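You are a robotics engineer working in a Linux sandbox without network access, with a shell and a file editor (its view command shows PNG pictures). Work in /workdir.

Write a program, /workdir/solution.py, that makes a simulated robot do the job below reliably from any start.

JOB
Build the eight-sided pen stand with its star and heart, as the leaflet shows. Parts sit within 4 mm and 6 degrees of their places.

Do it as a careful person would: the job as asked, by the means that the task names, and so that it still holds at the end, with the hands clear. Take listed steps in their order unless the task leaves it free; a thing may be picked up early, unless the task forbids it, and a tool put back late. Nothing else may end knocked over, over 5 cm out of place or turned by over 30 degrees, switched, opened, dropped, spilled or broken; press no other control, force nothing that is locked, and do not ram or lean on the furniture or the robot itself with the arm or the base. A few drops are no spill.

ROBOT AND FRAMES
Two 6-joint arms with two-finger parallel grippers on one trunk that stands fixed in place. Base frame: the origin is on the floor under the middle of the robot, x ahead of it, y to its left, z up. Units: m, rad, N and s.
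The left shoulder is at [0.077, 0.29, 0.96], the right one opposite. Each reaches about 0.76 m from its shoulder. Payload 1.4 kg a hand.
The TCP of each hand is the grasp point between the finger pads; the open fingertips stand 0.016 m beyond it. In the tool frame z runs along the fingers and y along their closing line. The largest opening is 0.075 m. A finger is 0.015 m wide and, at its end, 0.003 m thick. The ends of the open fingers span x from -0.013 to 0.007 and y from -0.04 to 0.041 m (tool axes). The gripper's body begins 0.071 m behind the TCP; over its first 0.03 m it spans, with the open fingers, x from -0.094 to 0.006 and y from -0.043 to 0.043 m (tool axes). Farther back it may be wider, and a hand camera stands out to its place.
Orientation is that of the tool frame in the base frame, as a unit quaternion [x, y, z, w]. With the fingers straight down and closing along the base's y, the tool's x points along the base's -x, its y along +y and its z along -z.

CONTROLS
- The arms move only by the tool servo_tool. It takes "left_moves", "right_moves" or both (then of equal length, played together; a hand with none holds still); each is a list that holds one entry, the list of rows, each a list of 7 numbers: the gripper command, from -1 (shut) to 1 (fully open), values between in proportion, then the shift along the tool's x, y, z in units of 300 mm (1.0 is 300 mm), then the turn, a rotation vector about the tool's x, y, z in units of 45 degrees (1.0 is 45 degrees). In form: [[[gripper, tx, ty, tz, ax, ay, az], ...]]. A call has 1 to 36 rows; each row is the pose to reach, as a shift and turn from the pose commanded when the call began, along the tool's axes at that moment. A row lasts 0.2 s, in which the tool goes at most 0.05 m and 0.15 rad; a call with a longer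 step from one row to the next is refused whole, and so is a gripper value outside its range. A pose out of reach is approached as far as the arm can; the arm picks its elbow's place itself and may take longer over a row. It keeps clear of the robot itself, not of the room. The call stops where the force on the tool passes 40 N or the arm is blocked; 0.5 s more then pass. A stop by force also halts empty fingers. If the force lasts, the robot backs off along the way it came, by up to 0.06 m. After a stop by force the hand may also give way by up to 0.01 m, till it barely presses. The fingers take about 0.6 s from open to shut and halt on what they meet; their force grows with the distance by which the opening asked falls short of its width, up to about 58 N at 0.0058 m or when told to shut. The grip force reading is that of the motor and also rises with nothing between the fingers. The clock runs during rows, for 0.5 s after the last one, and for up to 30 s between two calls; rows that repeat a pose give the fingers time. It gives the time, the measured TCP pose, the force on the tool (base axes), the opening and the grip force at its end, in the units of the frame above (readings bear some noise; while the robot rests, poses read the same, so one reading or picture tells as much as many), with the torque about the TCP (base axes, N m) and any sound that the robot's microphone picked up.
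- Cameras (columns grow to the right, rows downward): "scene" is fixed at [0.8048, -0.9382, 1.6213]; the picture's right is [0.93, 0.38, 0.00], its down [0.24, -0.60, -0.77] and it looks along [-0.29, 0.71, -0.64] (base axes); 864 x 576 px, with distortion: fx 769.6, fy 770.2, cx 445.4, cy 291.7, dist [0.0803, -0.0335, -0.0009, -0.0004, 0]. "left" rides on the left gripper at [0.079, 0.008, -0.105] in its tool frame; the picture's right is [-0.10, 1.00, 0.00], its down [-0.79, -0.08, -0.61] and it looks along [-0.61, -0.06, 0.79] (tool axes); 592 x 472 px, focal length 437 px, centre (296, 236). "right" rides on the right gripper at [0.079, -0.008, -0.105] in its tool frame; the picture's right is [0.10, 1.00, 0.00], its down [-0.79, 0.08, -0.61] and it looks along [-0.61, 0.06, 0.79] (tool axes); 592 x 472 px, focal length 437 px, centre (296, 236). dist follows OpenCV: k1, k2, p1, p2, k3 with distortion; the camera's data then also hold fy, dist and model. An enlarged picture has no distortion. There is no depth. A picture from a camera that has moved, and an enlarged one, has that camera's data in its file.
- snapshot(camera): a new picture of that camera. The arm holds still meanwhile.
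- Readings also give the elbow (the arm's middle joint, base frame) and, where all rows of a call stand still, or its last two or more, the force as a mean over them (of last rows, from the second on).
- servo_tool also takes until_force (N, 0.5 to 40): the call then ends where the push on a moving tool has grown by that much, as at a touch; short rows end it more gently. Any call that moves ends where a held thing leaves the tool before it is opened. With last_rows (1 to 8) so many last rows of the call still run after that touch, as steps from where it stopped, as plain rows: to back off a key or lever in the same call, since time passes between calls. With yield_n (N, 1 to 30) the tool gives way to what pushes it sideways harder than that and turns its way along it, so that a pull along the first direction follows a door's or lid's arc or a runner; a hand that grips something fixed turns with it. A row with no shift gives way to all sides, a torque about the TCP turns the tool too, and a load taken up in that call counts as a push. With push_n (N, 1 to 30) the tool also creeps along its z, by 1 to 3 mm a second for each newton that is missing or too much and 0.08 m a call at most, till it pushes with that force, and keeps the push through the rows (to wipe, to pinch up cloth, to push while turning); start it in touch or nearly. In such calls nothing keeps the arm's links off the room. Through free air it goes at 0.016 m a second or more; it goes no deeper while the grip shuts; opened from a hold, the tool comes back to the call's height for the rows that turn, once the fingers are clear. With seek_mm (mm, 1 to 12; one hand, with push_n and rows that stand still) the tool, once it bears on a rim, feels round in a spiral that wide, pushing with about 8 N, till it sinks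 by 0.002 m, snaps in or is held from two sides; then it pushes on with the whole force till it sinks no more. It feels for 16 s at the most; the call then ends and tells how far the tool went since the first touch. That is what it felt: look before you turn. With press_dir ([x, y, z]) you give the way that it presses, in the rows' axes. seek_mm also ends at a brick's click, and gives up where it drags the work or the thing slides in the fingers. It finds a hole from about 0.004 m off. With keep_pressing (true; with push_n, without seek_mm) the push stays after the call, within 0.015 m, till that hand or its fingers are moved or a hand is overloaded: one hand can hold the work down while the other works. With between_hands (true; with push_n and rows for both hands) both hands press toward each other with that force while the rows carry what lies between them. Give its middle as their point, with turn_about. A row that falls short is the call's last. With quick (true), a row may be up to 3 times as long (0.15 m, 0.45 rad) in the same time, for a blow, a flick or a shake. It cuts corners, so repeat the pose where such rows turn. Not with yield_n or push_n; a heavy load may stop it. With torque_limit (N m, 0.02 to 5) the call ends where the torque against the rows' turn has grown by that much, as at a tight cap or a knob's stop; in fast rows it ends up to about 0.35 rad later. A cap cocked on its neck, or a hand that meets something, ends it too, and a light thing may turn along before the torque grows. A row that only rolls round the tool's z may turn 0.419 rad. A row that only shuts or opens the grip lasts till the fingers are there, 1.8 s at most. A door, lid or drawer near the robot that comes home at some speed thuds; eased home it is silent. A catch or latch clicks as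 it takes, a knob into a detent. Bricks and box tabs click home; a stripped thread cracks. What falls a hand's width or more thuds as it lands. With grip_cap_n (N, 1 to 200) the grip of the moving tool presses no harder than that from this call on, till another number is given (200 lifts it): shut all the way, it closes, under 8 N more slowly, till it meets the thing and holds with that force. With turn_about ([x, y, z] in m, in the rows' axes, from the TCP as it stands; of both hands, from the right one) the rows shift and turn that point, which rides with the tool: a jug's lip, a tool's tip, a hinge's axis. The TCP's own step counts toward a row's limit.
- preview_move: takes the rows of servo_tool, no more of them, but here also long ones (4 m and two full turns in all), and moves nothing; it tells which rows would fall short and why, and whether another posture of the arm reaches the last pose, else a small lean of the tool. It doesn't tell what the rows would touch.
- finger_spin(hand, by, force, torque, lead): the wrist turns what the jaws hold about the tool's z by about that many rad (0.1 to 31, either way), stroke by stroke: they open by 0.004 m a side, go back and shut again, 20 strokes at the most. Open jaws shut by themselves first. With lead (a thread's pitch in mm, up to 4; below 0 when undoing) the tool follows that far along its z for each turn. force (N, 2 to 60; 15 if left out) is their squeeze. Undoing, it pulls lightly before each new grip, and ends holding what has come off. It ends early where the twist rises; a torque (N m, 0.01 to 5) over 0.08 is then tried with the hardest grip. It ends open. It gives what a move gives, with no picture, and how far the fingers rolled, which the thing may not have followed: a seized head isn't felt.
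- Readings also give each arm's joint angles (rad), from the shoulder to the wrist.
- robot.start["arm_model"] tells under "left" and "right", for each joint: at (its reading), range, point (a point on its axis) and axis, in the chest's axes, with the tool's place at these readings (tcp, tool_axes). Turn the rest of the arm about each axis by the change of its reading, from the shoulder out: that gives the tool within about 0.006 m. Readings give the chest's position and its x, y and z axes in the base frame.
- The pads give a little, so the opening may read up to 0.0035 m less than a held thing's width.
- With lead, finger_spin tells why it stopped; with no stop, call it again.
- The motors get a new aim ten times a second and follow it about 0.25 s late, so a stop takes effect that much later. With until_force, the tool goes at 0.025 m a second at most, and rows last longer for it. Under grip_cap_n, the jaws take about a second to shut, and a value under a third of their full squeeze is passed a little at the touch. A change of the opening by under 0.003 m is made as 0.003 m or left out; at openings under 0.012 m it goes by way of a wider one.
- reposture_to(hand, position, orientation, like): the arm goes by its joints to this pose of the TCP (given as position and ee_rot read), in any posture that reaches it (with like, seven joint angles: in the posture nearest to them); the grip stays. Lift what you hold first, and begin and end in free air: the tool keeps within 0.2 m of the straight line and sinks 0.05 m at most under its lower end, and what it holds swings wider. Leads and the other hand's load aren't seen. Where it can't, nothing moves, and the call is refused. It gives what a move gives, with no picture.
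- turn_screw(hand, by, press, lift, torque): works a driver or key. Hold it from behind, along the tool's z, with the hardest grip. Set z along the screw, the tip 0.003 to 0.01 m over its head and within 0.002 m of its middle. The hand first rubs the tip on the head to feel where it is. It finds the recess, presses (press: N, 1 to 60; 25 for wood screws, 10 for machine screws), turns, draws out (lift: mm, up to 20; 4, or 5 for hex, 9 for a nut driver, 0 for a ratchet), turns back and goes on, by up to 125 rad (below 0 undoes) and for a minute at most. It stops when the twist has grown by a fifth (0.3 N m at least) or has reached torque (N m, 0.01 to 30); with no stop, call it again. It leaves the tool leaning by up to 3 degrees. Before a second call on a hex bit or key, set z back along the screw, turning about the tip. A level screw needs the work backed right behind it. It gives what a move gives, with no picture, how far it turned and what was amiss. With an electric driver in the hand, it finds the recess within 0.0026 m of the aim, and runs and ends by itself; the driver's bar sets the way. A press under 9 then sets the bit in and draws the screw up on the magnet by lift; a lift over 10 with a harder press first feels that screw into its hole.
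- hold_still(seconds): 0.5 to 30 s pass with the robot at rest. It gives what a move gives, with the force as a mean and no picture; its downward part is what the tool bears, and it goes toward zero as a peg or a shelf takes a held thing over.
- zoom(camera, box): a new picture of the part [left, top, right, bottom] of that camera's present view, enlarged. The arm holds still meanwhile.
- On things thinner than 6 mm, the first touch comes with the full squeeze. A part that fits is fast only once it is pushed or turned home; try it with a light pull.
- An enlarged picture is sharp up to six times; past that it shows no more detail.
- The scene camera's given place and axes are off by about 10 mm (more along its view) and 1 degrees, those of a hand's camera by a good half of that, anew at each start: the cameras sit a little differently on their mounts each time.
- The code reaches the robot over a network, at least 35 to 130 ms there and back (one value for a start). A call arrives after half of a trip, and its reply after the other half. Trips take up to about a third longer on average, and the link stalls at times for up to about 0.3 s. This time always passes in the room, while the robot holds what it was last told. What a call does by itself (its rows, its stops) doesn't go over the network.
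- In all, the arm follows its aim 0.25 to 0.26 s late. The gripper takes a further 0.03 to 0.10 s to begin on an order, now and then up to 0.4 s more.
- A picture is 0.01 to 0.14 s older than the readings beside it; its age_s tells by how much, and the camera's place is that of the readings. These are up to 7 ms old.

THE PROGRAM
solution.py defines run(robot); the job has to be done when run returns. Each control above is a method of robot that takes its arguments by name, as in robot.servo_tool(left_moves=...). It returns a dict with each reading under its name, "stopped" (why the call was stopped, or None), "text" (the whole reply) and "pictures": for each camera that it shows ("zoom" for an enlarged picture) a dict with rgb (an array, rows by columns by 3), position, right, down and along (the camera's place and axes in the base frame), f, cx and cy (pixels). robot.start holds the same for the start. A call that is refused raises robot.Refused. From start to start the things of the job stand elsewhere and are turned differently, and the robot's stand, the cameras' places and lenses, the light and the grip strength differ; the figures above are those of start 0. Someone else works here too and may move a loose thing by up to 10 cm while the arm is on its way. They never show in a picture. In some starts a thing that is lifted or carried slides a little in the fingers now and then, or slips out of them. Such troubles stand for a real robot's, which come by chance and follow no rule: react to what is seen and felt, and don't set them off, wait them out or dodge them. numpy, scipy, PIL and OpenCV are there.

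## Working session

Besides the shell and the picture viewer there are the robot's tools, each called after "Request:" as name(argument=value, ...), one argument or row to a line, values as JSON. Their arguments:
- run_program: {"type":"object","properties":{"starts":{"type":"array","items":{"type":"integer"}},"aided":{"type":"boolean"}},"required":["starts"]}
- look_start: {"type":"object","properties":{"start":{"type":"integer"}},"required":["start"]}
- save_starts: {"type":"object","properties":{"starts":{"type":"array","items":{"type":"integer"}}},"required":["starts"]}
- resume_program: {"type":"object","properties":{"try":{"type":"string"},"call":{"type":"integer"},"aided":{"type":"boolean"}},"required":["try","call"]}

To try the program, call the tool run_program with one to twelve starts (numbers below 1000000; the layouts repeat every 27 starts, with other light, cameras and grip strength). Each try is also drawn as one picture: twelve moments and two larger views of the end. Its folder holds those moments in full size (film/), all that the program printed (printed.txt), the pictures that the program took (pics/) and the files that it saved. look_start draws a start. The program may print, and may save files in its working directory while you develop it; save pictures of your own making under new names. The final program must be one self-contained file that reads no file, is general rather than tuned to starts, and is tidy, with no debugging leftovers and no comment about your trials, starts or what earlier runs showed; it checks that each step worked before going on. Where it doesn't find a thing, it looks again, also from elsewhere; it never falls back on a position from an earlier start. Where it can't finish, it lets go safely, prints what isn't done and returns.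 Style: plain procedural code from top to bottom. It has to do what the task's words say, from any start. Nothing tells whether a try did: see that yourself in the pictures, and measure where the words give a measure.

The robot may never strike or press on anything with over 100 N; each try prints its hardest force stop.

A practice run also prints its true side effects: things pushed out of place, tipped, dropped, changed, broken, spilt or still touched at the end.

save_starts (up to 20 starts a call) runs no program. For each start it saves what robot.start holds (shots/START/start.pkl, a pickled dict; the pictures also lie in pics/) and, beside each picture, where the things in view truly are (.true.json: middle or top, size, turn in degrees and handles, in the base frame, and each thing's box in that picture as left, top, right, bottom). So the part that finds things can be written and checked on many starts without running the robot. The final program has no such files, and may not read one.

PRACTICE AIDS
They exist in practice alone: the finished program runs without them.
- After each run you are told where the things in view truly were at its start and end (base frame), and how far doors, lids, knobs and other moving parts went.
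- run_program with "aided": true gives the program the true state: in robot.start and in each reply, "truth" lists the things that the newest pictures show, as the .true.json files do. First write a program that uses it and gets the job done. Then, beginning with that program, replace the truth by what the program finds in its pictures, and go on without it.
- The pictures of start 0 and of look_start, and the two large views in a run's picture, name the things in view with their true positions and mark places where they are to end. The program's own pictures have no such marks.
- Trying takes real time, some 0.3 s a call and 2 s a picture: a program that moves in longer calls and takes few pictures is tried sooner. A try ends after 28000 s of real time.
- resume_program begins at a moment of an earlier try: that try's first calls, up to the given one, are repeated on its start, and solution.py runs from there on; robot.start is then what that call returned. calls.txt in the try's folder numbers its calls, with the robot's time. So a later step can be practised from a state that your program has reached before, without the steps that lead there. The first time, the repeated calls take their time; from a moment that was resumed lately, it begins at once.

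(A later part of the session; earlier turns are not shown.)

```bash
cd /workdir && wc -l src/* && cat src/a_geo.py src/b_shapes.py src/c_vision.py
```

```text
   69 src/a_geo.py
  100 src/b_shapes.py
  221 src/c_vision.py
   60 src/d_arm.py
  158 src/e_robot.py
  106 src/f_space.py
  142 src/g_look.py
   28 src/g_room.py
   70 src/h_start.py
  147 src/i_handle.py
  168 src/j_base.py
  191 src/k_build.py
    9 src/y_run.py
 1469 total
from types import SimpleNamespace

import cv2
import numpy as np
from scipy.optimize import least_squares
from scipy.spatial import cKDTree
from scipy.spatial.transform import Rotation

MM = 0.001
DEG = np.pi / 180
UP = np.array([0.0, 0.0, 1.0])


# ---------------------------------------------------------------- poses

def rot(vector):
    return Rotation.from_rotvec(vector).as_matrix()


def rotvec(matrix):
    return Rotation.from_matrix(matrix[:3, :3]).as_rotvec()


def pose(position=(0, 0, 0), axes=np.eye(3)):
    result = np.eye(4)
    result[:3, :3] = axes
    result[:3, 3] = position
    return result


def shift(x=0.0, y=0.0, z=0.0):
    return pose((x, y, z))


def turn(x=0.0, y=0.0, z=0.0):
    return pose(axes=rot((x, y, z)))


def lifted(frame, height):
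    return shift(z=height) @ frame


def inv(frame):
    return np.linalg.inv(frame)


def carry(frame, points):
    return np.asarray(points) @ frame[:3, :3].T + frame[:3, 3]


def wrap(angle, period=2 * np.pi):
    return (angle + period / 2) % period - period / 2


def yaw_of(frame):
    return np.arctan2(frame[1, 0], frame[0, 0])


def heading_of(tool_pose):
    """The level direction in which the fingers lean."""
    return np.arctan2(-tool_pose[0, 1], tool_pose[1, 1])


def lean_of(frame):
    return np.arccos(np.clip(frame[2, 2], -1, 1))


def unit(vectors):
    return vectors / np.maximum(np.linalg.norm(vectors, axis=-1, keepdims=True), 1e-12)


# ---------------------------------------------------------------- shapes of the parts (outlines in mm)

OTHER, DARK, MAGENTA, PINK, RED, WOOD, PALE, YELLOW, GREEN, STRIPED, EITHER = range(11)
SHOWS_AS = np.eye(11, dtype=np.float32)
SHOWS_AS[STRIPED, [WOOD, PALE, YELLOW]] = SHOWS_AS[EITHER, [PALE, GREEN]] = 1
SHOWS_AS[WOOD, PALE] = SHOWS_AS[PALE, WOOD] = 0.4
SHOWS_AS[MAGENTA, PINK] = 0.6
SHOWS_AS[PINK, MAGENTA] = SHOWS_AS[PINK, RED] = 0.2
STANDING = turn(x=90 * DEG)


def prism(outline, low, high, colour, frame=np.eye(4)):
    """A convex solid: its bounding planes, and points along its edges with their directions."""
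    outline = np.asarray(outline, float) * MM
    low, high = low * MM, high * MM
    sides = np.roll(outline, -1, 0) - outline
    normals = unit(sides[:, ::-1] * [1, -1])
    normals *= np.sign(((outline - outline.mean(0)) * normals).sum())
    planes = np.r_[np.c_[normals, np.zeros(len(outline)), -(normals * outline).sum(1)],
                   [[0, 0, 1, -high], [0, 0, -1, low]]]
    edges = [(np.r_[corner, z], np.r_[side, 0]) for corner, side in zip(outline, sides) for z in (low, high)]
    edges += [(np.r_[corner, low], (high - low) * UP) for corner in outline]
    points, ways = [], []
    for start, way in edges:
        count = max(1, round(np.linalg.norm(way) / (2.5 * MM)))
        points += [start + way * (k + 0.5) / count for k in range(count)]
        ways += [way] * count
    points = carry(frame, points)
    middle = (points.min(0) + points.max(0)) / 2
    return dict(planes=planes @ inv(frame), points=points, ways=unit(np.array(ways)) @ frame[:3, :3].T,
                middle=middle, radius=np.linalg.norm(points - middle, axis=1).max() + 2 * MM, colour=colour)


def box(x0, x1, y0, y1):
    return [(x0, y0), (x1, y0), (x1, y1), (x0, y1)]


def circle(radius, count=32, centre=(0, 0)):
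    angles = (np.arange(count) + 0.5) * 2 * np.pi / count
    return np.c_[np.cos(angles), np.sin(angles)] * radius + centre


def octagon_wall(inner, outer, low, high, colour):
    slope = np.tan(22.5 * DEG)
    side = [(inner, -inner * slope), (outer, -outer * slope), (outer, outer * slope), (inner, inner * slope)]
    return [prism(side, low, high, colour, turn(z=k * 45 * DEG)) for k in range(8)]


def base_shape():
    """The origin lies on the table, under the middle of the ring; the block lies toward -x."""
    post = [(29.3, 10.15), (34.8, 10.15), (34.8, 14.41), (31.78, 17.43), (27.9, 13.54)]
    return ([prism(box(-104, 52, -52, 52), 0, 13.6, STRIPED), prism(box(-94, -62, -42, 42), 13.6, 29.6, WOOD),
             prism(circle(29.3 / np.cos(22.5 * DEG), 8), 13.6, 29.6, WOOD),
             prism(circle(24.5, 16), 29.6, 37.8, WOOD), prism(circle(21.7, 16), 37.8, 41.4, WOOD)]
            + [prism(post, 13.6, 29.6, WOOD, turn(z=k * 45 * DEG)) for k in range(8)]
            + octagon_wall(34.8, 42, 13.6, 29.6, MAGENTA))


def stave_shape(colour, width=19.5, thick=4, length=114):
    """The origin is the middle of the foot; the faces look along y."""
    radius = width / 4
    angles = np.linspace(0, np.pi, 6)
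    stick = np.r_[[(-radius, 0), (radius, 0)], np.c_[np.cos(angles), np.sin(angles)] * radius + (0, length - radius)]
    return [prism(stick + (side * radius, 0), -thick / 2, thick / 2, colour, STANDING) for side in (-1, 1)]


def star_shape():
    tips = [26.8 * np.array([np.sin(a), np.cos(a)]) for a in np.arange(5) * 72 * DEG]
    dips = [11.5 * np.array([np.sin(a), np.cos(a)]) for a in (np.arange(5) * 72 + 36) * DEG]
    return [prism(box(-4.75, 4.75, 0, 105), -1, 1, PALE, STANDING)] + [
        prism(np.array([(0, 0), dips[k - 1], tips[k], dips[k]]) + (0, 110.2), -2.5, 2.5, YELLOW, STANDING)
        for k in range(5)]


def heart_shape():
    lobe = np.array([(0, 42), (13, 54), (18.5, 62), (19.5, 68), (17, 74.5), (10, 77), (3.5, 74.5), (0, 69)])
    return [prism(box(-4.75, 4.75, 0, 55), -1, 1, PALE, STANDING)] + [
        prism(lobe * (side, 1), -2.5, 2.5, RED, STANDING) for side in (-1, 1)]


SHAPES = dict(base=base_shape(), holder=[prism(box(-52, 52, -112, 112), 0, 20, WOOD)],
              liner=[prism(circle(28.05, 40), 0, 72, PINK)],
              rim=octagon_wall(26.5, 36, 11, 17.6, MAGENTA) + octagon_wall(36, 40, 0, 17.5, MAGENTA),
              plain=stave_shape(PALE), green=stave_shape(GREEN), stave=stave_shape(EITHER),
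              star=star_shape(), heart=heart_shape())

TABLE = 0.74
HOLDER_SLOTS = [(x, y) for x in (27, -27) for y in (-92, -46, 0, 46)]
SLOUCH = turn(x=-2.7 * DEG)


def in_holder(x, y):
    return shift(x * MM, (y + 0.3) * MM, 6 * MM) @ SLOUCH


def full_holder(frame):
    return ([("holder", frame), ("star", frame @ in_holder(-30, 96)), ("heart", frame @ in_holder(30, 96))]
            + [("stave", frame @ in_holder(*slot)) for slot in HOLDER_SLOTS])


# ---------------------------------------------------------------- matching shapes with pictures
# A view holds a picture, its colour classes and its camera. A thing is a pair (kind, pose).

def white_of(rgb):
    pixels = rgb.reshape(-1, 3).astype(np.float32)
    level = pixels.sum(1)
    return np.median(pixels[(level >= np.median(level)) & (pixels.max(1) < 252)], 0)


def make_view(picture, white):
    rgb = cv2.GaussianBlur(picture["rgb"].astype(np.float32), (0, 0), 0.7) / white
    hue, strength, light = cv2.split(cv2.cvtColor(rgb, cv2.COLOR_RGB2HSV))
    hue = (hue + 180) % 360 - 180
    classes = np.select(
        [(light < 0.12) | ((light < 0.45) & (strength < 0.3)), strength < 0.19, hue < -80, hue < -37, hue < -12,
         hue < 14, (hue > 43) & (hue < 60) & (strength > 0.7), hue < 38, hue < 68, hue < 150],
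        [DARK, OTHER, OTHER, MAGENTA, PINK, RED, YELLOW, WOOD, PALE, GREEN], OTHER).astype(np.uint8)
    left, _, right = np.linalg.svd(np.c_[picture["right"], picture["down"], picture["along"]])
    return dict(rgb=rgb, classes=classes, f=picture["f"], centre=np.array([picture["cx"], picture["cy"]]) - 0.5,
                size=np.array(classes.shape[::-1]), camera=pose(picture["position"], left @ right))


def project(view, points):
    seen = carry(inv(view["camera"]), points)
    return view["centre"] + view["f"] * seen[..., :2] / np.maximum(seen[..., 2:], 0.005)


def rays_of(view, pixels):
    flat = (pixels - view["centre"]) / view["f"]
    return unit(np.c_[flat, np.ones(len(flat))]) @ view["camera"][:3, :3].T


def within(view, pixels, margin=0):
    return ((pixels >= margin) & (pixels <= view["size"] - 1 - margin)).all(-1)


def classes_at(view, pixels):
    spot = np.clip(np.rint(pixels).astype(int), 0, view["size"] - 1)
    return view["classes"][spot[..., 1], spot[..., 0]]


def trace(view, pixels, things):
    """Distance, colour and number of the first thing that each pixel's ray meets."""
    rays = rays_of(view, pixels)
    depth, colour, owner = np.full(len(rays), np.inf), np.full(len(rays), OTHER), np.full(len(rays), -1)
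    for number, (kind, frame) in enumerate(things):
        eye, ways = carry(inv(frame), view["camera"][:3, 3]), rays @ frame[:3, :3]
        for solid in SHAPES[kind]:
            middle = solid["middle"] - eye
            near = np.flatnonzero(ways @ middle > np.sqrt(max(middle @ middle - solid["radius"] ** 2, 0)))
            slope = ways[near] @ solid["planes"][:, :3].T + 1e-12
            reach = -(solid["planes"][:, :3] @ eye + solid["planes"][:, 3]) / slope
            enter, leave = np.where(slope < 0, reach, 0).max(1), np.where(slope > 0, reach, 9).min(1)
            hit = (enter < leave) & (enter < depth[near])
            depth[near[hit]], colour[near[hit]], owner[near[hit]] = enter[hit], solid["colour"], number
    return depth, colour, owner


def outline_of(view, things, others):
    """Visible edge points of the things at which two colours meet, with those colours."""
    points = np.vstack([carry(frame, solid["points"]) for kind, frame in things for solid in SHAPES[kind]])
    ways = np.vstack([solid["ways"] @ frame[:3, :3].T for kind, frame in things for solid in SHAPES[kind]])
    pixels = project(view, points)
    keep = within(view, pixels, 2) & (classes_at(view, pixels) != DARK)
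    points, ways, pixels = points[keep], ways[keep], pixels[keep]
    normals = unit(project(view, points + 1e-4 * ways) - pixels)[:, ::-1] * [1, -1]
    distance = np.linalg.norm(points - view["camera"][:3, 3], axis=1)
    step = normals * (0.06 * MM * view["f"] / distance)[:, None]
    depth, colour, _ = (x.reshape(2, -1) for x in trace(view, np.r_[pixels - step, pixels + step], things + others))
    keep = (colour[0] != colour[1]) & (np.abs(depth.min(0) - distance) < 4.5 * MM)
    return points[keep], normals[keep], colour[0, keep], colour[1, keep]


def find_edges(view, outline, reach):
    """Looks across each edge point for the change between its two colours. Gives offsets and weights."""
    points, normals, before, after = outline
    step = max(0.5, reach / 20)
    gap = max(2, round(2 / step))
    count = int(reach / step) + 3 * gap
    offsets = np.arange(-count, count + 1) * step
    spots = (project(view, points)[:, None] + offsets[None, :, None] * normals[:, None]).astype(np.float32)
    seen = classes_at(view, spots)
    first, second = SHOWS_AS[before[:, None], seen], SHOWS_AS[after[:, None], seen]
    lit = seen != DARK
    first, second = (np.where((before == OTHER)[:, None], np.maximum(first, 0.6 * lit * (second == 0)), first),
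                     np.where((after == OTHER)[:, None], np.maximum(second, 0.6 * lit * (first == 0)), second))
    fits = (np.roll(first, gap, 1) + np.roll(first, 2 * gap, 1)) * (np.roll(second, -gap, 1) + np.roll(second, -2 * gap, 1)) / 4
    colours = cv2.remap(view["rgb"], spots[..., 0], spots[..., 1], cv2.INTER_LINEAR, borderMode=cv2.BORDER_REPLICATE)
    slope = np.linalg.norm(np.roll(colours, -2, 1) - np.roll(colours, 2, 1), axis=2)
    peak = (slope >= np.roll(slope, 1, 1)) & (slope > np.roll(slope, -1, 1)) & (np.abs(offsets) <= reach)
    score = peak * fits * np.minimum(slope / 0.15, 1) * np.sqrt(slope) * np.exp(-0.7 * (offsets / reach) ** 2)
    rows, best = np.arange(len(points)), np.clip(score.argmax(1), 1, len(offsets) - 2)
    a, b, c = slope[rows, best - 1], slope[rows, best], slope[rows, best + 1]
    found = offsets[best] + step * np.clip(0.5 * (a - c) / np.minimum(a - 2 * b + c, -1e-6), -1, 1)
    return found, (score[rows, best] > 0) * fits[rows, best] * np.minimum(b / 0.1, 1)


def fit(views, things, others, reaches, spread, pivot=None):
    """Moves the things as one body till their edges match the views.

    Reaches are the search widths of the rounds, in m; spread is how far the pivot, or else the first thing, may be off
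    (three shifts, three turns, in its own axes). Gives the motion and the share of edge points that match.
    """
    origin, change = things[0][1] if pivot is None else pivot, np.zeros(6)
    shares = []
    for reach in reaches:
        here = origin @ pose(change[:3], rot(change[3:]))
        slopes, errors, weights, widths = [np.zeros((0, 6))], [[]], [[]], [[]]
        for view in views:
            outline = outline_of(view, moved(here @ inv(origin), things), others)
            points, normals = outline[:2]
            if len(points) < 4:
                continue
            pixels = project(view, points)
            scale = view["f"] / np.linalg.norm(points - view["camera"][:3, 3], axis=1).mean()
            found, weight = find_edges(view, outline, max(reach * scale, 1.5))
            nudges = [origin @ pose(x[:3], rot(x[3:])) @ inv(here) for x in change + 1e-5 * np.eye(6)]
            slopes.append(np.array([((project(view, carry(nudge, points)) - pixels) * normals).sum(1)
                                    for nudge in nudges]).T / (1e-5 * scale))
            errors.append(found / scale)
            weights.append(weight)
            widths.append(np.full(len(points), max(reach / 4, 0.4 / scale)))
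        slopes, errors, weights, widths = (np.concatenate(x) for x in (slopes, errors, weights, widths))
        if (weights > 0).sum() < 8:
            return np.eye(4), 0.0
        step, stiffness = np.zeros(6), 1 / np.square(spread)
        for softness in (4, 2, 1, 1, 1, 1):
            trust = weights / (1 + ((errors - slopes @ step) / (softness * widths)) ** 2) ** 2 / (3 * widths) ** 2
            step = np.linalg.solve(slopes.T * trust @ slopes + np.diag(stiffness), slopes.T @ (trust * errors) - stiffness * change)
        change += step
        shares.append(np.mean((weights > 0.1) & (np.abs(errors - slopes @ step) < 2.5 * widths)))
    return origin @ pose(change[:3], rot(change[3:])) @ inv(origin), max(shares[-3:])


def points_of(things, every=5):
    return np.vstack([carry(frame, solid["points"][::every]) for kind, frame in things for solid in SHAPES[kind]])


def slide(view, things, others, reach):
    """The shift in pixels, up to reach, that lays the things' colours best over the picture, and its merit."""
    corners = project(view, points_of(things))
    low, high = np.maximum(corners.min(0), -reach), np.minimum(corners.max(0), view["size"] + reach)
    if (high - low).min() < 4:
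        return np.zeros(2), 0.0
    cell = max(1.5, np.sqrt(np.prod(high - low)) / 70)
    low, high = low - 3 * cell, high + 3 * cell
    grid = np.stack(np.meshgrid(np.arange(low[0], high[0], cell), np.arange(low[1], high[1], cell)), -1)
    _, colour, owner = (x.reshape(grid.shape[:2]) for x in trace(view, grid.reshape(-1, 2), things + others))
    own = (owner >= 0) & (owner < len(things))
    count = int(reach / cell) + 1
    wide = np.stack(np.meshgrid(*(low[i] + cell * np.arange(-count, grid.shape[1 - i] + count) for i in (0, 1))), -1)
    seen, valid = classes_at(view, wide), within(view, wide)
    score, full = np.zeros((2 * count + 1, 2 * count + 1), np.float32), 1e-6
    for wanted in np.unique(colour[own]):
        mask = own & (colour == wanted)
        unlike = (cv2.dilate(mask.astype(np.uint8), np.ones((7, 7))) > 0) & (SHOWS_AS[colour] @ SHOWS_AS[wanted] < 0.9)
        template = (mask - 0.6 * unlike * min(1, mask.sum() / max(unlike.sum(), 1))) / np.sqrt(mask.sum() + 30)
        shown = np.where(valid & (seen != DARK), SHOWS_AS[wanted, seen], 0.3)
        score += cv2.matchTemplate(shown.astype(np.float32), template.astype(np.float32), cv2.TM_CCORR)
        full += template[mask].sum()
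    offsets = np.stack(np.meshgrid(*[np.arange(-count, count + 1) * cell] * 2), -1)
    best = np.unravel_index((score - 0.05 * full * np.square(offsets / reach).sum(-1)).argmax(), score.shape)
    return offsets[best], score[best] / full


def distance_to(view, things):
    return np.linalg.norm(np.mean([frame[:3, 3] for _, frame in things], 0) - view["camera"][:3, 3])


def reaches_for(doubt):
    return [r * MM for r in (12, 8, 6, 4, 3, 2, 1.2, 0.8) if r * MM <= max(doubt / 2.5, 3 * MM)]


def on_level(view, pixel, height):
    ray, eye = rays_of(view, np.array([pixel]))[0], view["camera"][:3, 3]
    return eye + ray * (height - eye[2]) / min(ray[2], -0.05)


def moved(motion, things):
    return [(kind, motion @ frame) for kind, frame in things]


def slide_level(view, things, others, doubt):
    """The level shift, up to doubt (m), that lays the things best over the picture, and its merit."""
    offset, merit = slide(view, things, others, doubt * view["f"] / distance_to(view, things))
    middle = things[0][1][:3, 3]
    return pose(on_level(view, project(view, middle) + offset, middle[2]) - middle), merit


def aim_camera(view, things, others, doubt):
    """Corrects the view's camera, which may be off by doubt (m, at the things), so that the things match."""
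    if doubt > 4 * MM:
        x, y = slide(view, things, others, doubt * view["f"] / distance_to(view, things))[0] / view["f"]
        view["camera"] = view["camera"] @ turn(y, -x, 0)
    motion, share = fit([view], things, others, reaches_for(doubt), [doubt] * 3 + [min(doubt / 0.3, 4 * DEG)] * 3)
    view["camera"] = inv(motion) @ view["camera"]
    return share


def search(view, things, others, colour, period):
    """Tries things that rest on a level at every patch of a colour. Gives the motions, the likeliest first."""
    own = np.vstack([carry(frame, solid["points"]) for kind, frame in things for solid in SHAPES[kind]
                     if solid["colour"] == colour])
    middle, span = own.mean(0), np.ptp(own, axis=0)[:2].max()
    blur = min(span, 0.09) * view["f"] / 6
    density = cv2.GaussianBlur(SHOWS_AS[colour, view["classes"]], (0, 0), blur)
    peaks = (density >= cv2.dilate(density, np.ones((int(3 * blur) | 1,) * 2))) & (density > 0.12)
    tries = []
    for pixel in np.argwhere(peaks)[:, ::-1]:
        spot = on_level(view, pixel, middle[2])
        if spot[0] < 0.2 or np.hypot(*spot[:2]) > 0.9:
            continue
        turns = []
        for angle in np.arange(0, period, min(15 * DEG, 0.03 / span)):
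            motion = pose(spot) @ turn(z=angle) @ pose(-middle)
            step, merit = slide_level(view, moved(motion, things), others, max(0.4 * span, 0.05))
            turns.append((merit, step @ motion))
        tries.append(max(turns, key=lambda entry: entry[0]))
    return [motion for merit, motion in sorted(tries, key=lambda entry: -entry[0]) if merit > 0.3]
```

```bash
cd /workdir && cat src/d_arm.py src/e_robot.py src/f_space.py
```

```text
# ---------------------------------------------------------------- the arms' geometry and its errors

SIDE = dict(right=1, left=-1)
JOINT_LOW = np.array([-2.583, -1.536, 0.035, -1.536, 0.035, -2.059])
JOINT_HIGH = np.array([3.019, 2.059, 3.054, 1.536, 3.107, 2.059])
UPPER_ARM, FOREARM, FOREARM_SET, WRIST_LINK = 0.264, 0.245, 0.06, 0.074
TCP_FROM_WRIST = np.array([0.044, 0, 0.1663])
# An arm's errors: six joint offsets, the shift and turn of its camera, the shift and turn of its foot.
ERROR_SPREAD = np.r_[[0.04] * 6, [0.006] * 3, [0.01] * 3, [0.015] * 3, [0.004] * 3]


def shoulder(hand):
    return np.array([0.06, -0.3 * SIDE[hand], 0.96])


def about(axis, angle, position=(0, 0, 0)):
    result = np.eye(4)
    i, j = (axis + 1) % 3, (axis + 2) % 3
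    result[i, i] = result[j, j] = np.cos(angle)
    result[j, i], result[i, j] = np.sin(angle), -np.sin(angle)
    result[:3, 3] = position
    return result


def forward(hand, q):
    side = SIDE[hand]
    return (about(2, side * q[0], shoulder(hand)) @ about(1, q[1], (0.02, 0, 0)) @ about(1, q[2], (0, 0, UPPER_ARM))
            @ about(1, q[3], (-FOREARM_SET, 0, FOREARM)) @ about(0, side * (q[4] - np.pi / 2), (0, 0, WRIST_LINK))
            @ about(2, side * q[5]) @ pose(TCP_FROM_WRIST))


def backward(hand, frame):
    """The joint angles for a tool pose, and how much farther the elbow could stretch."""
    side = SIDE[hand]
    wrist = frame[:3, 3] - frame[:3, :3] @ TCP_FROM_WRIST - shoulder(hand)
    bearing = np.arctan2(wrist[1], wrist[0])
    axes = (about(2, -bearing) @ frame)[:3, :3]
    pitch = np.arctan2(axes[0, 2], axes[2, 2]) % (2 * np.pi)
    out = np.hypot(*wrist[:2]) - 0.02 - WRIST_LINK * np.sin(pitch)
    high = wrist[2] - WRIST_LINK * np.cos(pitch)
    lower, kink = np.hypot(FOREARM, FOREARM_SET), np.arctan2(FOREARM_SET, FOREARM)
    bend = np.arccos(np.clip((out ** 2 + high ** 2 - UPPER_ARM ** 2 - lower ** 2) / (2 * UPPER_ARM * lower), -1, 1))
    lift = np.arctan2(out, high) - np.arctan2(lower * np.sin(bend), UPPER_ARM + lower * np.cos(bend))
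    q = [side * bearing, lift, bend + kink, pitch - lift - bend - kink,
         np.pi / 2 + side * np.arcsin(np.clip(-axes[1, 2], -1, 1)), side * np.arctan2(axes[1, 0], axes[1, 1])]
    return np.array(q), UPPER_ARM + lower - np.hypot(out, high)


def foot_of(errors):
    return pose(errors[12:15], rot(errors[15:18]))


def true_tool(hand, q, errors):
    return foot_of(errors) @ forward(hand, q + errors[:6])


def true_mount(mount, errors):
    return mount @ pose(errors[6:9], rot(errors[9:12]))


# ---------------------------------------------------------------- moving the arms

job = SimpleNamespace()
SHAKE = np.array([0.012, 0.03, -0.03, 0.025, 0.012, 0.012])
LAG = np.array([0.0042, 0.017, 0.012, 0.014, 0.0075, 0.005])
FULL_OPENING = 0.075


class Stuck(Exception):
    """A step cannot be finished."""


def call(control, **arguments):
    reply = getattr(job.robot, control)(**arguments)
    if "left_position" in reply:
        job.reading = reply
    return reply


def read_tool(hand):
    return pose(job.reading[hand + "_position"], Rotation.from_quat(job.reading[hand + "_ee_rot"]).as_matrix())


def joints(hand):
    return backward(hand, read_tool(hand))[0]


def tool_at(hand, q):
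    return true_tool(hand, q, job.arms[hand].errors)


def tool(hand):
    return tool_at(hand, joints(hand))


def opening(hand):
    return job.reading[hand + "_width"]


def joints_for(hand, frame):
    """The joint readings at which the tool truly has this pose, and the margin (m) by which it is in reach."""
    errors = job.arms[hand].errors
    q, slack = backward(hand, inv(foot_of(errors)) @ frame)
    q = q - errors[:6]
    wrist = np.hypot(*(carry(frame, -TCP_FROM_WRIST) - shoulder(hand))[:2])
    stretch = backward(hand, forward(hand, q))[1] if q[2] > 0.3 else -0.01
    return q, min(slack, stretch, 0.1 * np.minimum(q - JOINT_LOW, JOINT_HIGH - q).min(), wrist - 0.17)


def in_reach(hand, frames):
    return all(joints_for(hand, frame)[1] > 6 * MM for frame in frames)


def hand_pose(point, heading, tilt):
    """The TCP at a point; the fingers, leaning by tilt from straight down, point along the heading and close across it."""
    return pose(point) @ turn(z=heading) @ turn(y=-tilt) @ np.diag([-1.0, 1, -1, 1])


def bearing(hand, point):
    return np.arctan2(*(point - shoulder(hand))[1::-1])


def send(hand, commands, **options):
    """Sends joint angles as rows."""
    arm = job.arms[hand]
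    while len(commands):
        steps = [inv(forward(hand, arm.sent)) @ forward(hand, q) for q in commands[:36]]
        count = next((k for k, step in enumerate(steps) if np.linalg.norm(rotvec(step)) > 2.6), len(steps))
        rows = [[float(x) for x in (arm.grip, *step[:3, 3] / 0.3, *rotvec(step) / (45 * DEG))] for step in steps[:count]]
        reply = call("servo_tool", **{hand + "_moves": [rows]}, **options)
        arm.sent, commands = commands[count - 1], commands[count:]
        if reply["stopped"] or "out of reach" in reply["text"]:
            arm.aim = arm.sent = joints(hand)
            raise Stuck(f"the {hand} arm was stopped: {reply['stopped'] or 'out of reach'}")


def play(hand, path):
    """Moves along joint angles, each joint led by what its friction holds back."""
    arm = job.arms[hand]
    lead, commands = arm.sent - arm.sag - arm.aim, []
    for q in path:
        lead = np.clip(lead + np.clip(4 * (q - arm.aim), -0.6 * LAG, 0.6 * LAG), -LAG, LAG)
        commands.append(q + lead + arm.sag)
        arm.aim = q
    send(hand, commands)


def eased(count):
    return (1 - np.cos(np.pi * np.arange(1, count + 1) / count)) / 2


def gap_between(first, second):
    return np.linalg.norm((second - first)[:3, 3]), np.linalg.norm(rotvec(inv(first) @ second))


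def between(first, second, part):
    return pose(first[:3, 3] + part * (second - first)[:3, 3], first[:3, :3] @ rot(part * rotvec(inv(first) @ second)))


def paced(hand, curve, pace):
    """Joint angles along a curve (from 0 to 1), eased, with at most pace (m) or 3 * pace (rad) a row."""
    frames = [forward(hand, curve(part)) for part in np.linspace(0, 1, 21)]
    fastest = max(max(far, turned / 3) for far, turned in map(gap_between, frames, frames[1:])) * 20
    return [curve(part) for part in eased(max(2, int(np.ceil(fastest * np.pi / 2 / pace))))]


def straight(hand, start, goal, pace):
    first = tool_at(hand, start)
    return paced(hand, lambda part: joints_for(hand, between(first, goal, part))[0], pace)


def glide(hand, goal, pace=0.015):
    play(hand, straight(hand, job.arms[hand].aim, goal, pace))


def step_through(hand, *goals, pace=0.003):
    """Moves through these poses in short, even steps."""
    start, path = tool_at(hand, job.arms[hand].aim), []
    for goal in goals:
        far, turned = gap_between(start, goal)
        count = max(3, int(np.ceil(max(far, turned / 3) / pace)))
        path += [joints_for(hand, between(start, goal, (k + 1) / count))[0] for k in range(count)]
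        start = goal
    play(hand, path)


def nudge(hand, goal):
    """Moves to a nearby pose from where the tool has really got to."""
    job.arms[hand].aim = joints(hand)
    step_through(hand, goal, pace=0.002)


def shaken(q, strength=1.0, count=18):
    """Commands that wiggle ever less about a posture, so that the joints' friction doesn't hold them off it."""
    return [q + SHAKE * strength * (-1) ** k * (1 - k / count) for k in range(count + 1)]


def settle(hand, goal, within_mm=1.5, tries=2):
    """Brings the tool to a nearby pose in spite of the friction."""
    arm = job.arms[hand]
    wanted = joints_for(hand, goal)[0]
    for _ in range(tries):
        send(hand, [q + arm.sag for q in straight(hand, arm.aim, goal, 0.012) + shaken(wanted)])
        arm.aim = joints(hand)
        far, turned = gap_between(tool(hand), goal)
        arm.sag = np.clip(arm.sag + 0.4 * (wanted - arm.aim), -0.04, 0.04)
        if max(far, 0.1 * turned) < within_mm * MM:
            return


def grip(hand, width, force=200, rows=4):
    """Sets the fingers' opening and the most that they squeeze. Gives the opening that they reach."""
    arm = job.arms[hand]
    arm.grip = float(np.clip(2 * width / FULL_OPENING - 1, -1, 1))
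    send(hand, [arm.sent] * rows, grip_cap_n=force)
    return opening(hand)


# ---------------------------------------------------------------- keeping clear of things

HULLS = dict(
    base=[prism(box(-104, 52, -52, 52), 0, 13, 0), prism(box(-94, -62, -42, 42), 0, 29, 0),
          prism(circle(45.5, 8), 0, 29, 0), prism(circle(26, 8), 0, 41, 0)],
    holder=SHAPES["holder"], liner=[prism(circle(29, 12), 0, 72, 0)], rim=[prism(circle(43.3, 8), 0, 18, 0)],
    star=[prism(box(-5, 5, -2, 2), 0, 90, 0), prism(box(-26, 26, -2.5, 2.5), 88, 137, 0)],
    heart=[prism(box(-5, 5, -2, 2), 0, 45, 0), prism(box(-20, 20, -2.5, 2.5), 42, 77, 0)],
    **{kind: [prism(box(-10, 10, -2, 2), 0, 114, 0)] for kind in ("plain", "green", "stave")})
BLADE = [(15.5, -6), (8, -13), (0, -21), (-10, -31), (-20, -42), (-33, -60), (-44, -97)]


def hand_points(width):
    """Points on the fingers, the gripper's body, the wrist and the camera, in the tool's axes."""
    points = [(x, side * (width / MM / 2 + thick), z) for z, edge in BLADE for side in (-1, 1)
              for x in np.linspace(edge, 5.5, int(2 - edge / 16)) for thick in (0, 3 + 0.33 * (15.5 - z))]
    points += [(x, y, z) for x in np.linspace(-97, 7, 6) for y in np.linspace(-43, 43, 5) for z in (-56, -85)]
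    points += [(x, y, z) for x, y in circle(29, 8, (-44, 0)) for z in (-110, -135, -160, -190)]
    points += [(x, 0, -124) for x in (0, 20, 40, 60)]
    points += [(81 + x, y, -123 + z) for x, z in ((15, 0), (0, 15), (-15, 0), (0, -15)) for y in (-18, 0, 18)]
    return np.array(points) * MM


def hull_points(things):
    return np.vstack([carry(frame, hull["points"][::4]) for kind, frame in things for hull in HULLS[kind]])


def gaps_to(points, things):
    """How far each point is at least from the things."""
    gaps = np.full(len(points), 0.2)
    for kind, frame in things:
        for hull in HULLS[kind]:
            near = np.flatnonzero(np.linalg.norm(points - carry(frame, hull["middle"]), axis=1) < hull["radius"] + 0.05)
            planes = hull["planes"] @ inv(frame)
            gaps[near] = np.minimum(gaps[near], (points[near] @ planes[:, :3].T + planes[:, 3]).max(1))
    return gaps


def other_hand(hand):
    return "left" if hand == "right" else "right"


def things_of(names):
    return [(job.kinds[name], job.poses[name]) for name in names]


def standing(*but):
    """The names of the things whose place is known, apart from those in a hand."""
    return [name for name in job.poses if name not in but and all(name != arm.load for arm in job.arms.values())]


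def group_of(name):
    """A thing and what stands in it."""
    return [name] + [other for other in standing() if job.stands_in.get(other) == name]


def loaded_points(hand, width):
    arm = job.arms[hand]
    load = [hull_points([(job.kinds[arm.load], arm.hold)])] if arm.load else []
    return np.vstack([hand_points(width)] + load)


def clearances(hand, frames, width, but=()):
    """For each tool pose, the least gap from the hand and its load to the things, the table and the other hand."""
    own = loaded_points(hand, width)
    points = np.vstack([carry(frame, own) for frame in frames])
    other = other_hand(hand)
    neighbour = cKDTree(carry(tool(other), loaded_points(other, opening(other))))
    gaps = np.minimum(gaps_to(points, things_of(standing(*but))), points[:, 2] - TABLE)
    gaps = np.minimum(gaps, neighbour.query(points, distance_upper_bound=0.08)[0] - 0.025)
    return gaps.reshape(len(frames), -1).min(1)


def raised(hand, frame, height, back):
    """The pose lifted, and drawn toward the shoulder by back or by as much more as its reach asks."""
    inward = -turn(z=bearing(hand, frame[:3, 3]))[:3, 0]
    choices = [pose(height * UP + inward * (back + more)) @ frame for more in np.arange(0, 0.2, 0.01)]
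    return next((choice for choice in choices if joints_for(hand, choice)[1] > 0.003), frame)


def travel(hand, goal, pace=0.04):
    """Goes to a pose in free air, over or round what is in the way."""
    arm = job.arms[hand]
    start, width = tool_at(hand, arm.aim), opening(hand)
    if joints_for(hand, goal)[1] < 0:
        raise Stuck(f"the {hand} hand cannot reach a pose that it needs")
    needed = min(0.02, clearances(hand, [start, goal], width).min() - 2 * MM)
    routes = []
    for level, back in [(0, 0)] + [(level, back) for back in (0, 0.06, 0.14) for level in (0.86, 0.9, 0.94, 0.98, 1.02)]:
        ends = [raised(hand, end, max(level - end[2, 3], 0), back) for end in (start, goal)]
        first, last = (joints_for(hand, end)[0] for end in ends)
        route = paced(hand, lambda part: first + part * (last - first), pace)
        if level:
            route = straight(hand, arm.aim, ends[0], 0.6 * pace) + route + straight(hand, last, goal, 0.6 * pace)
        else:
            route = paced(hand, lambda part: arm.aim + part * (joints_for(hand, goal)[0] - arm.aim), pace)
        fine = [a + part * (b - a) for a, b in zip([arm.aim] + route, route) for part in (1 / 3, 2 / 3, 1)]
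        routes.append((clearances(hand, [tool_at(hand, q) for q in fine], width).min(), route))
        if routes[-1][0] >= needed:
            break
    gap, route = max(routes, key=lambda entry: entry[0])
    if gap < min(needed, 4 * MM):
        raise Stuck(f"the {hand} hand finds no free way")
    play(hand, route)
```

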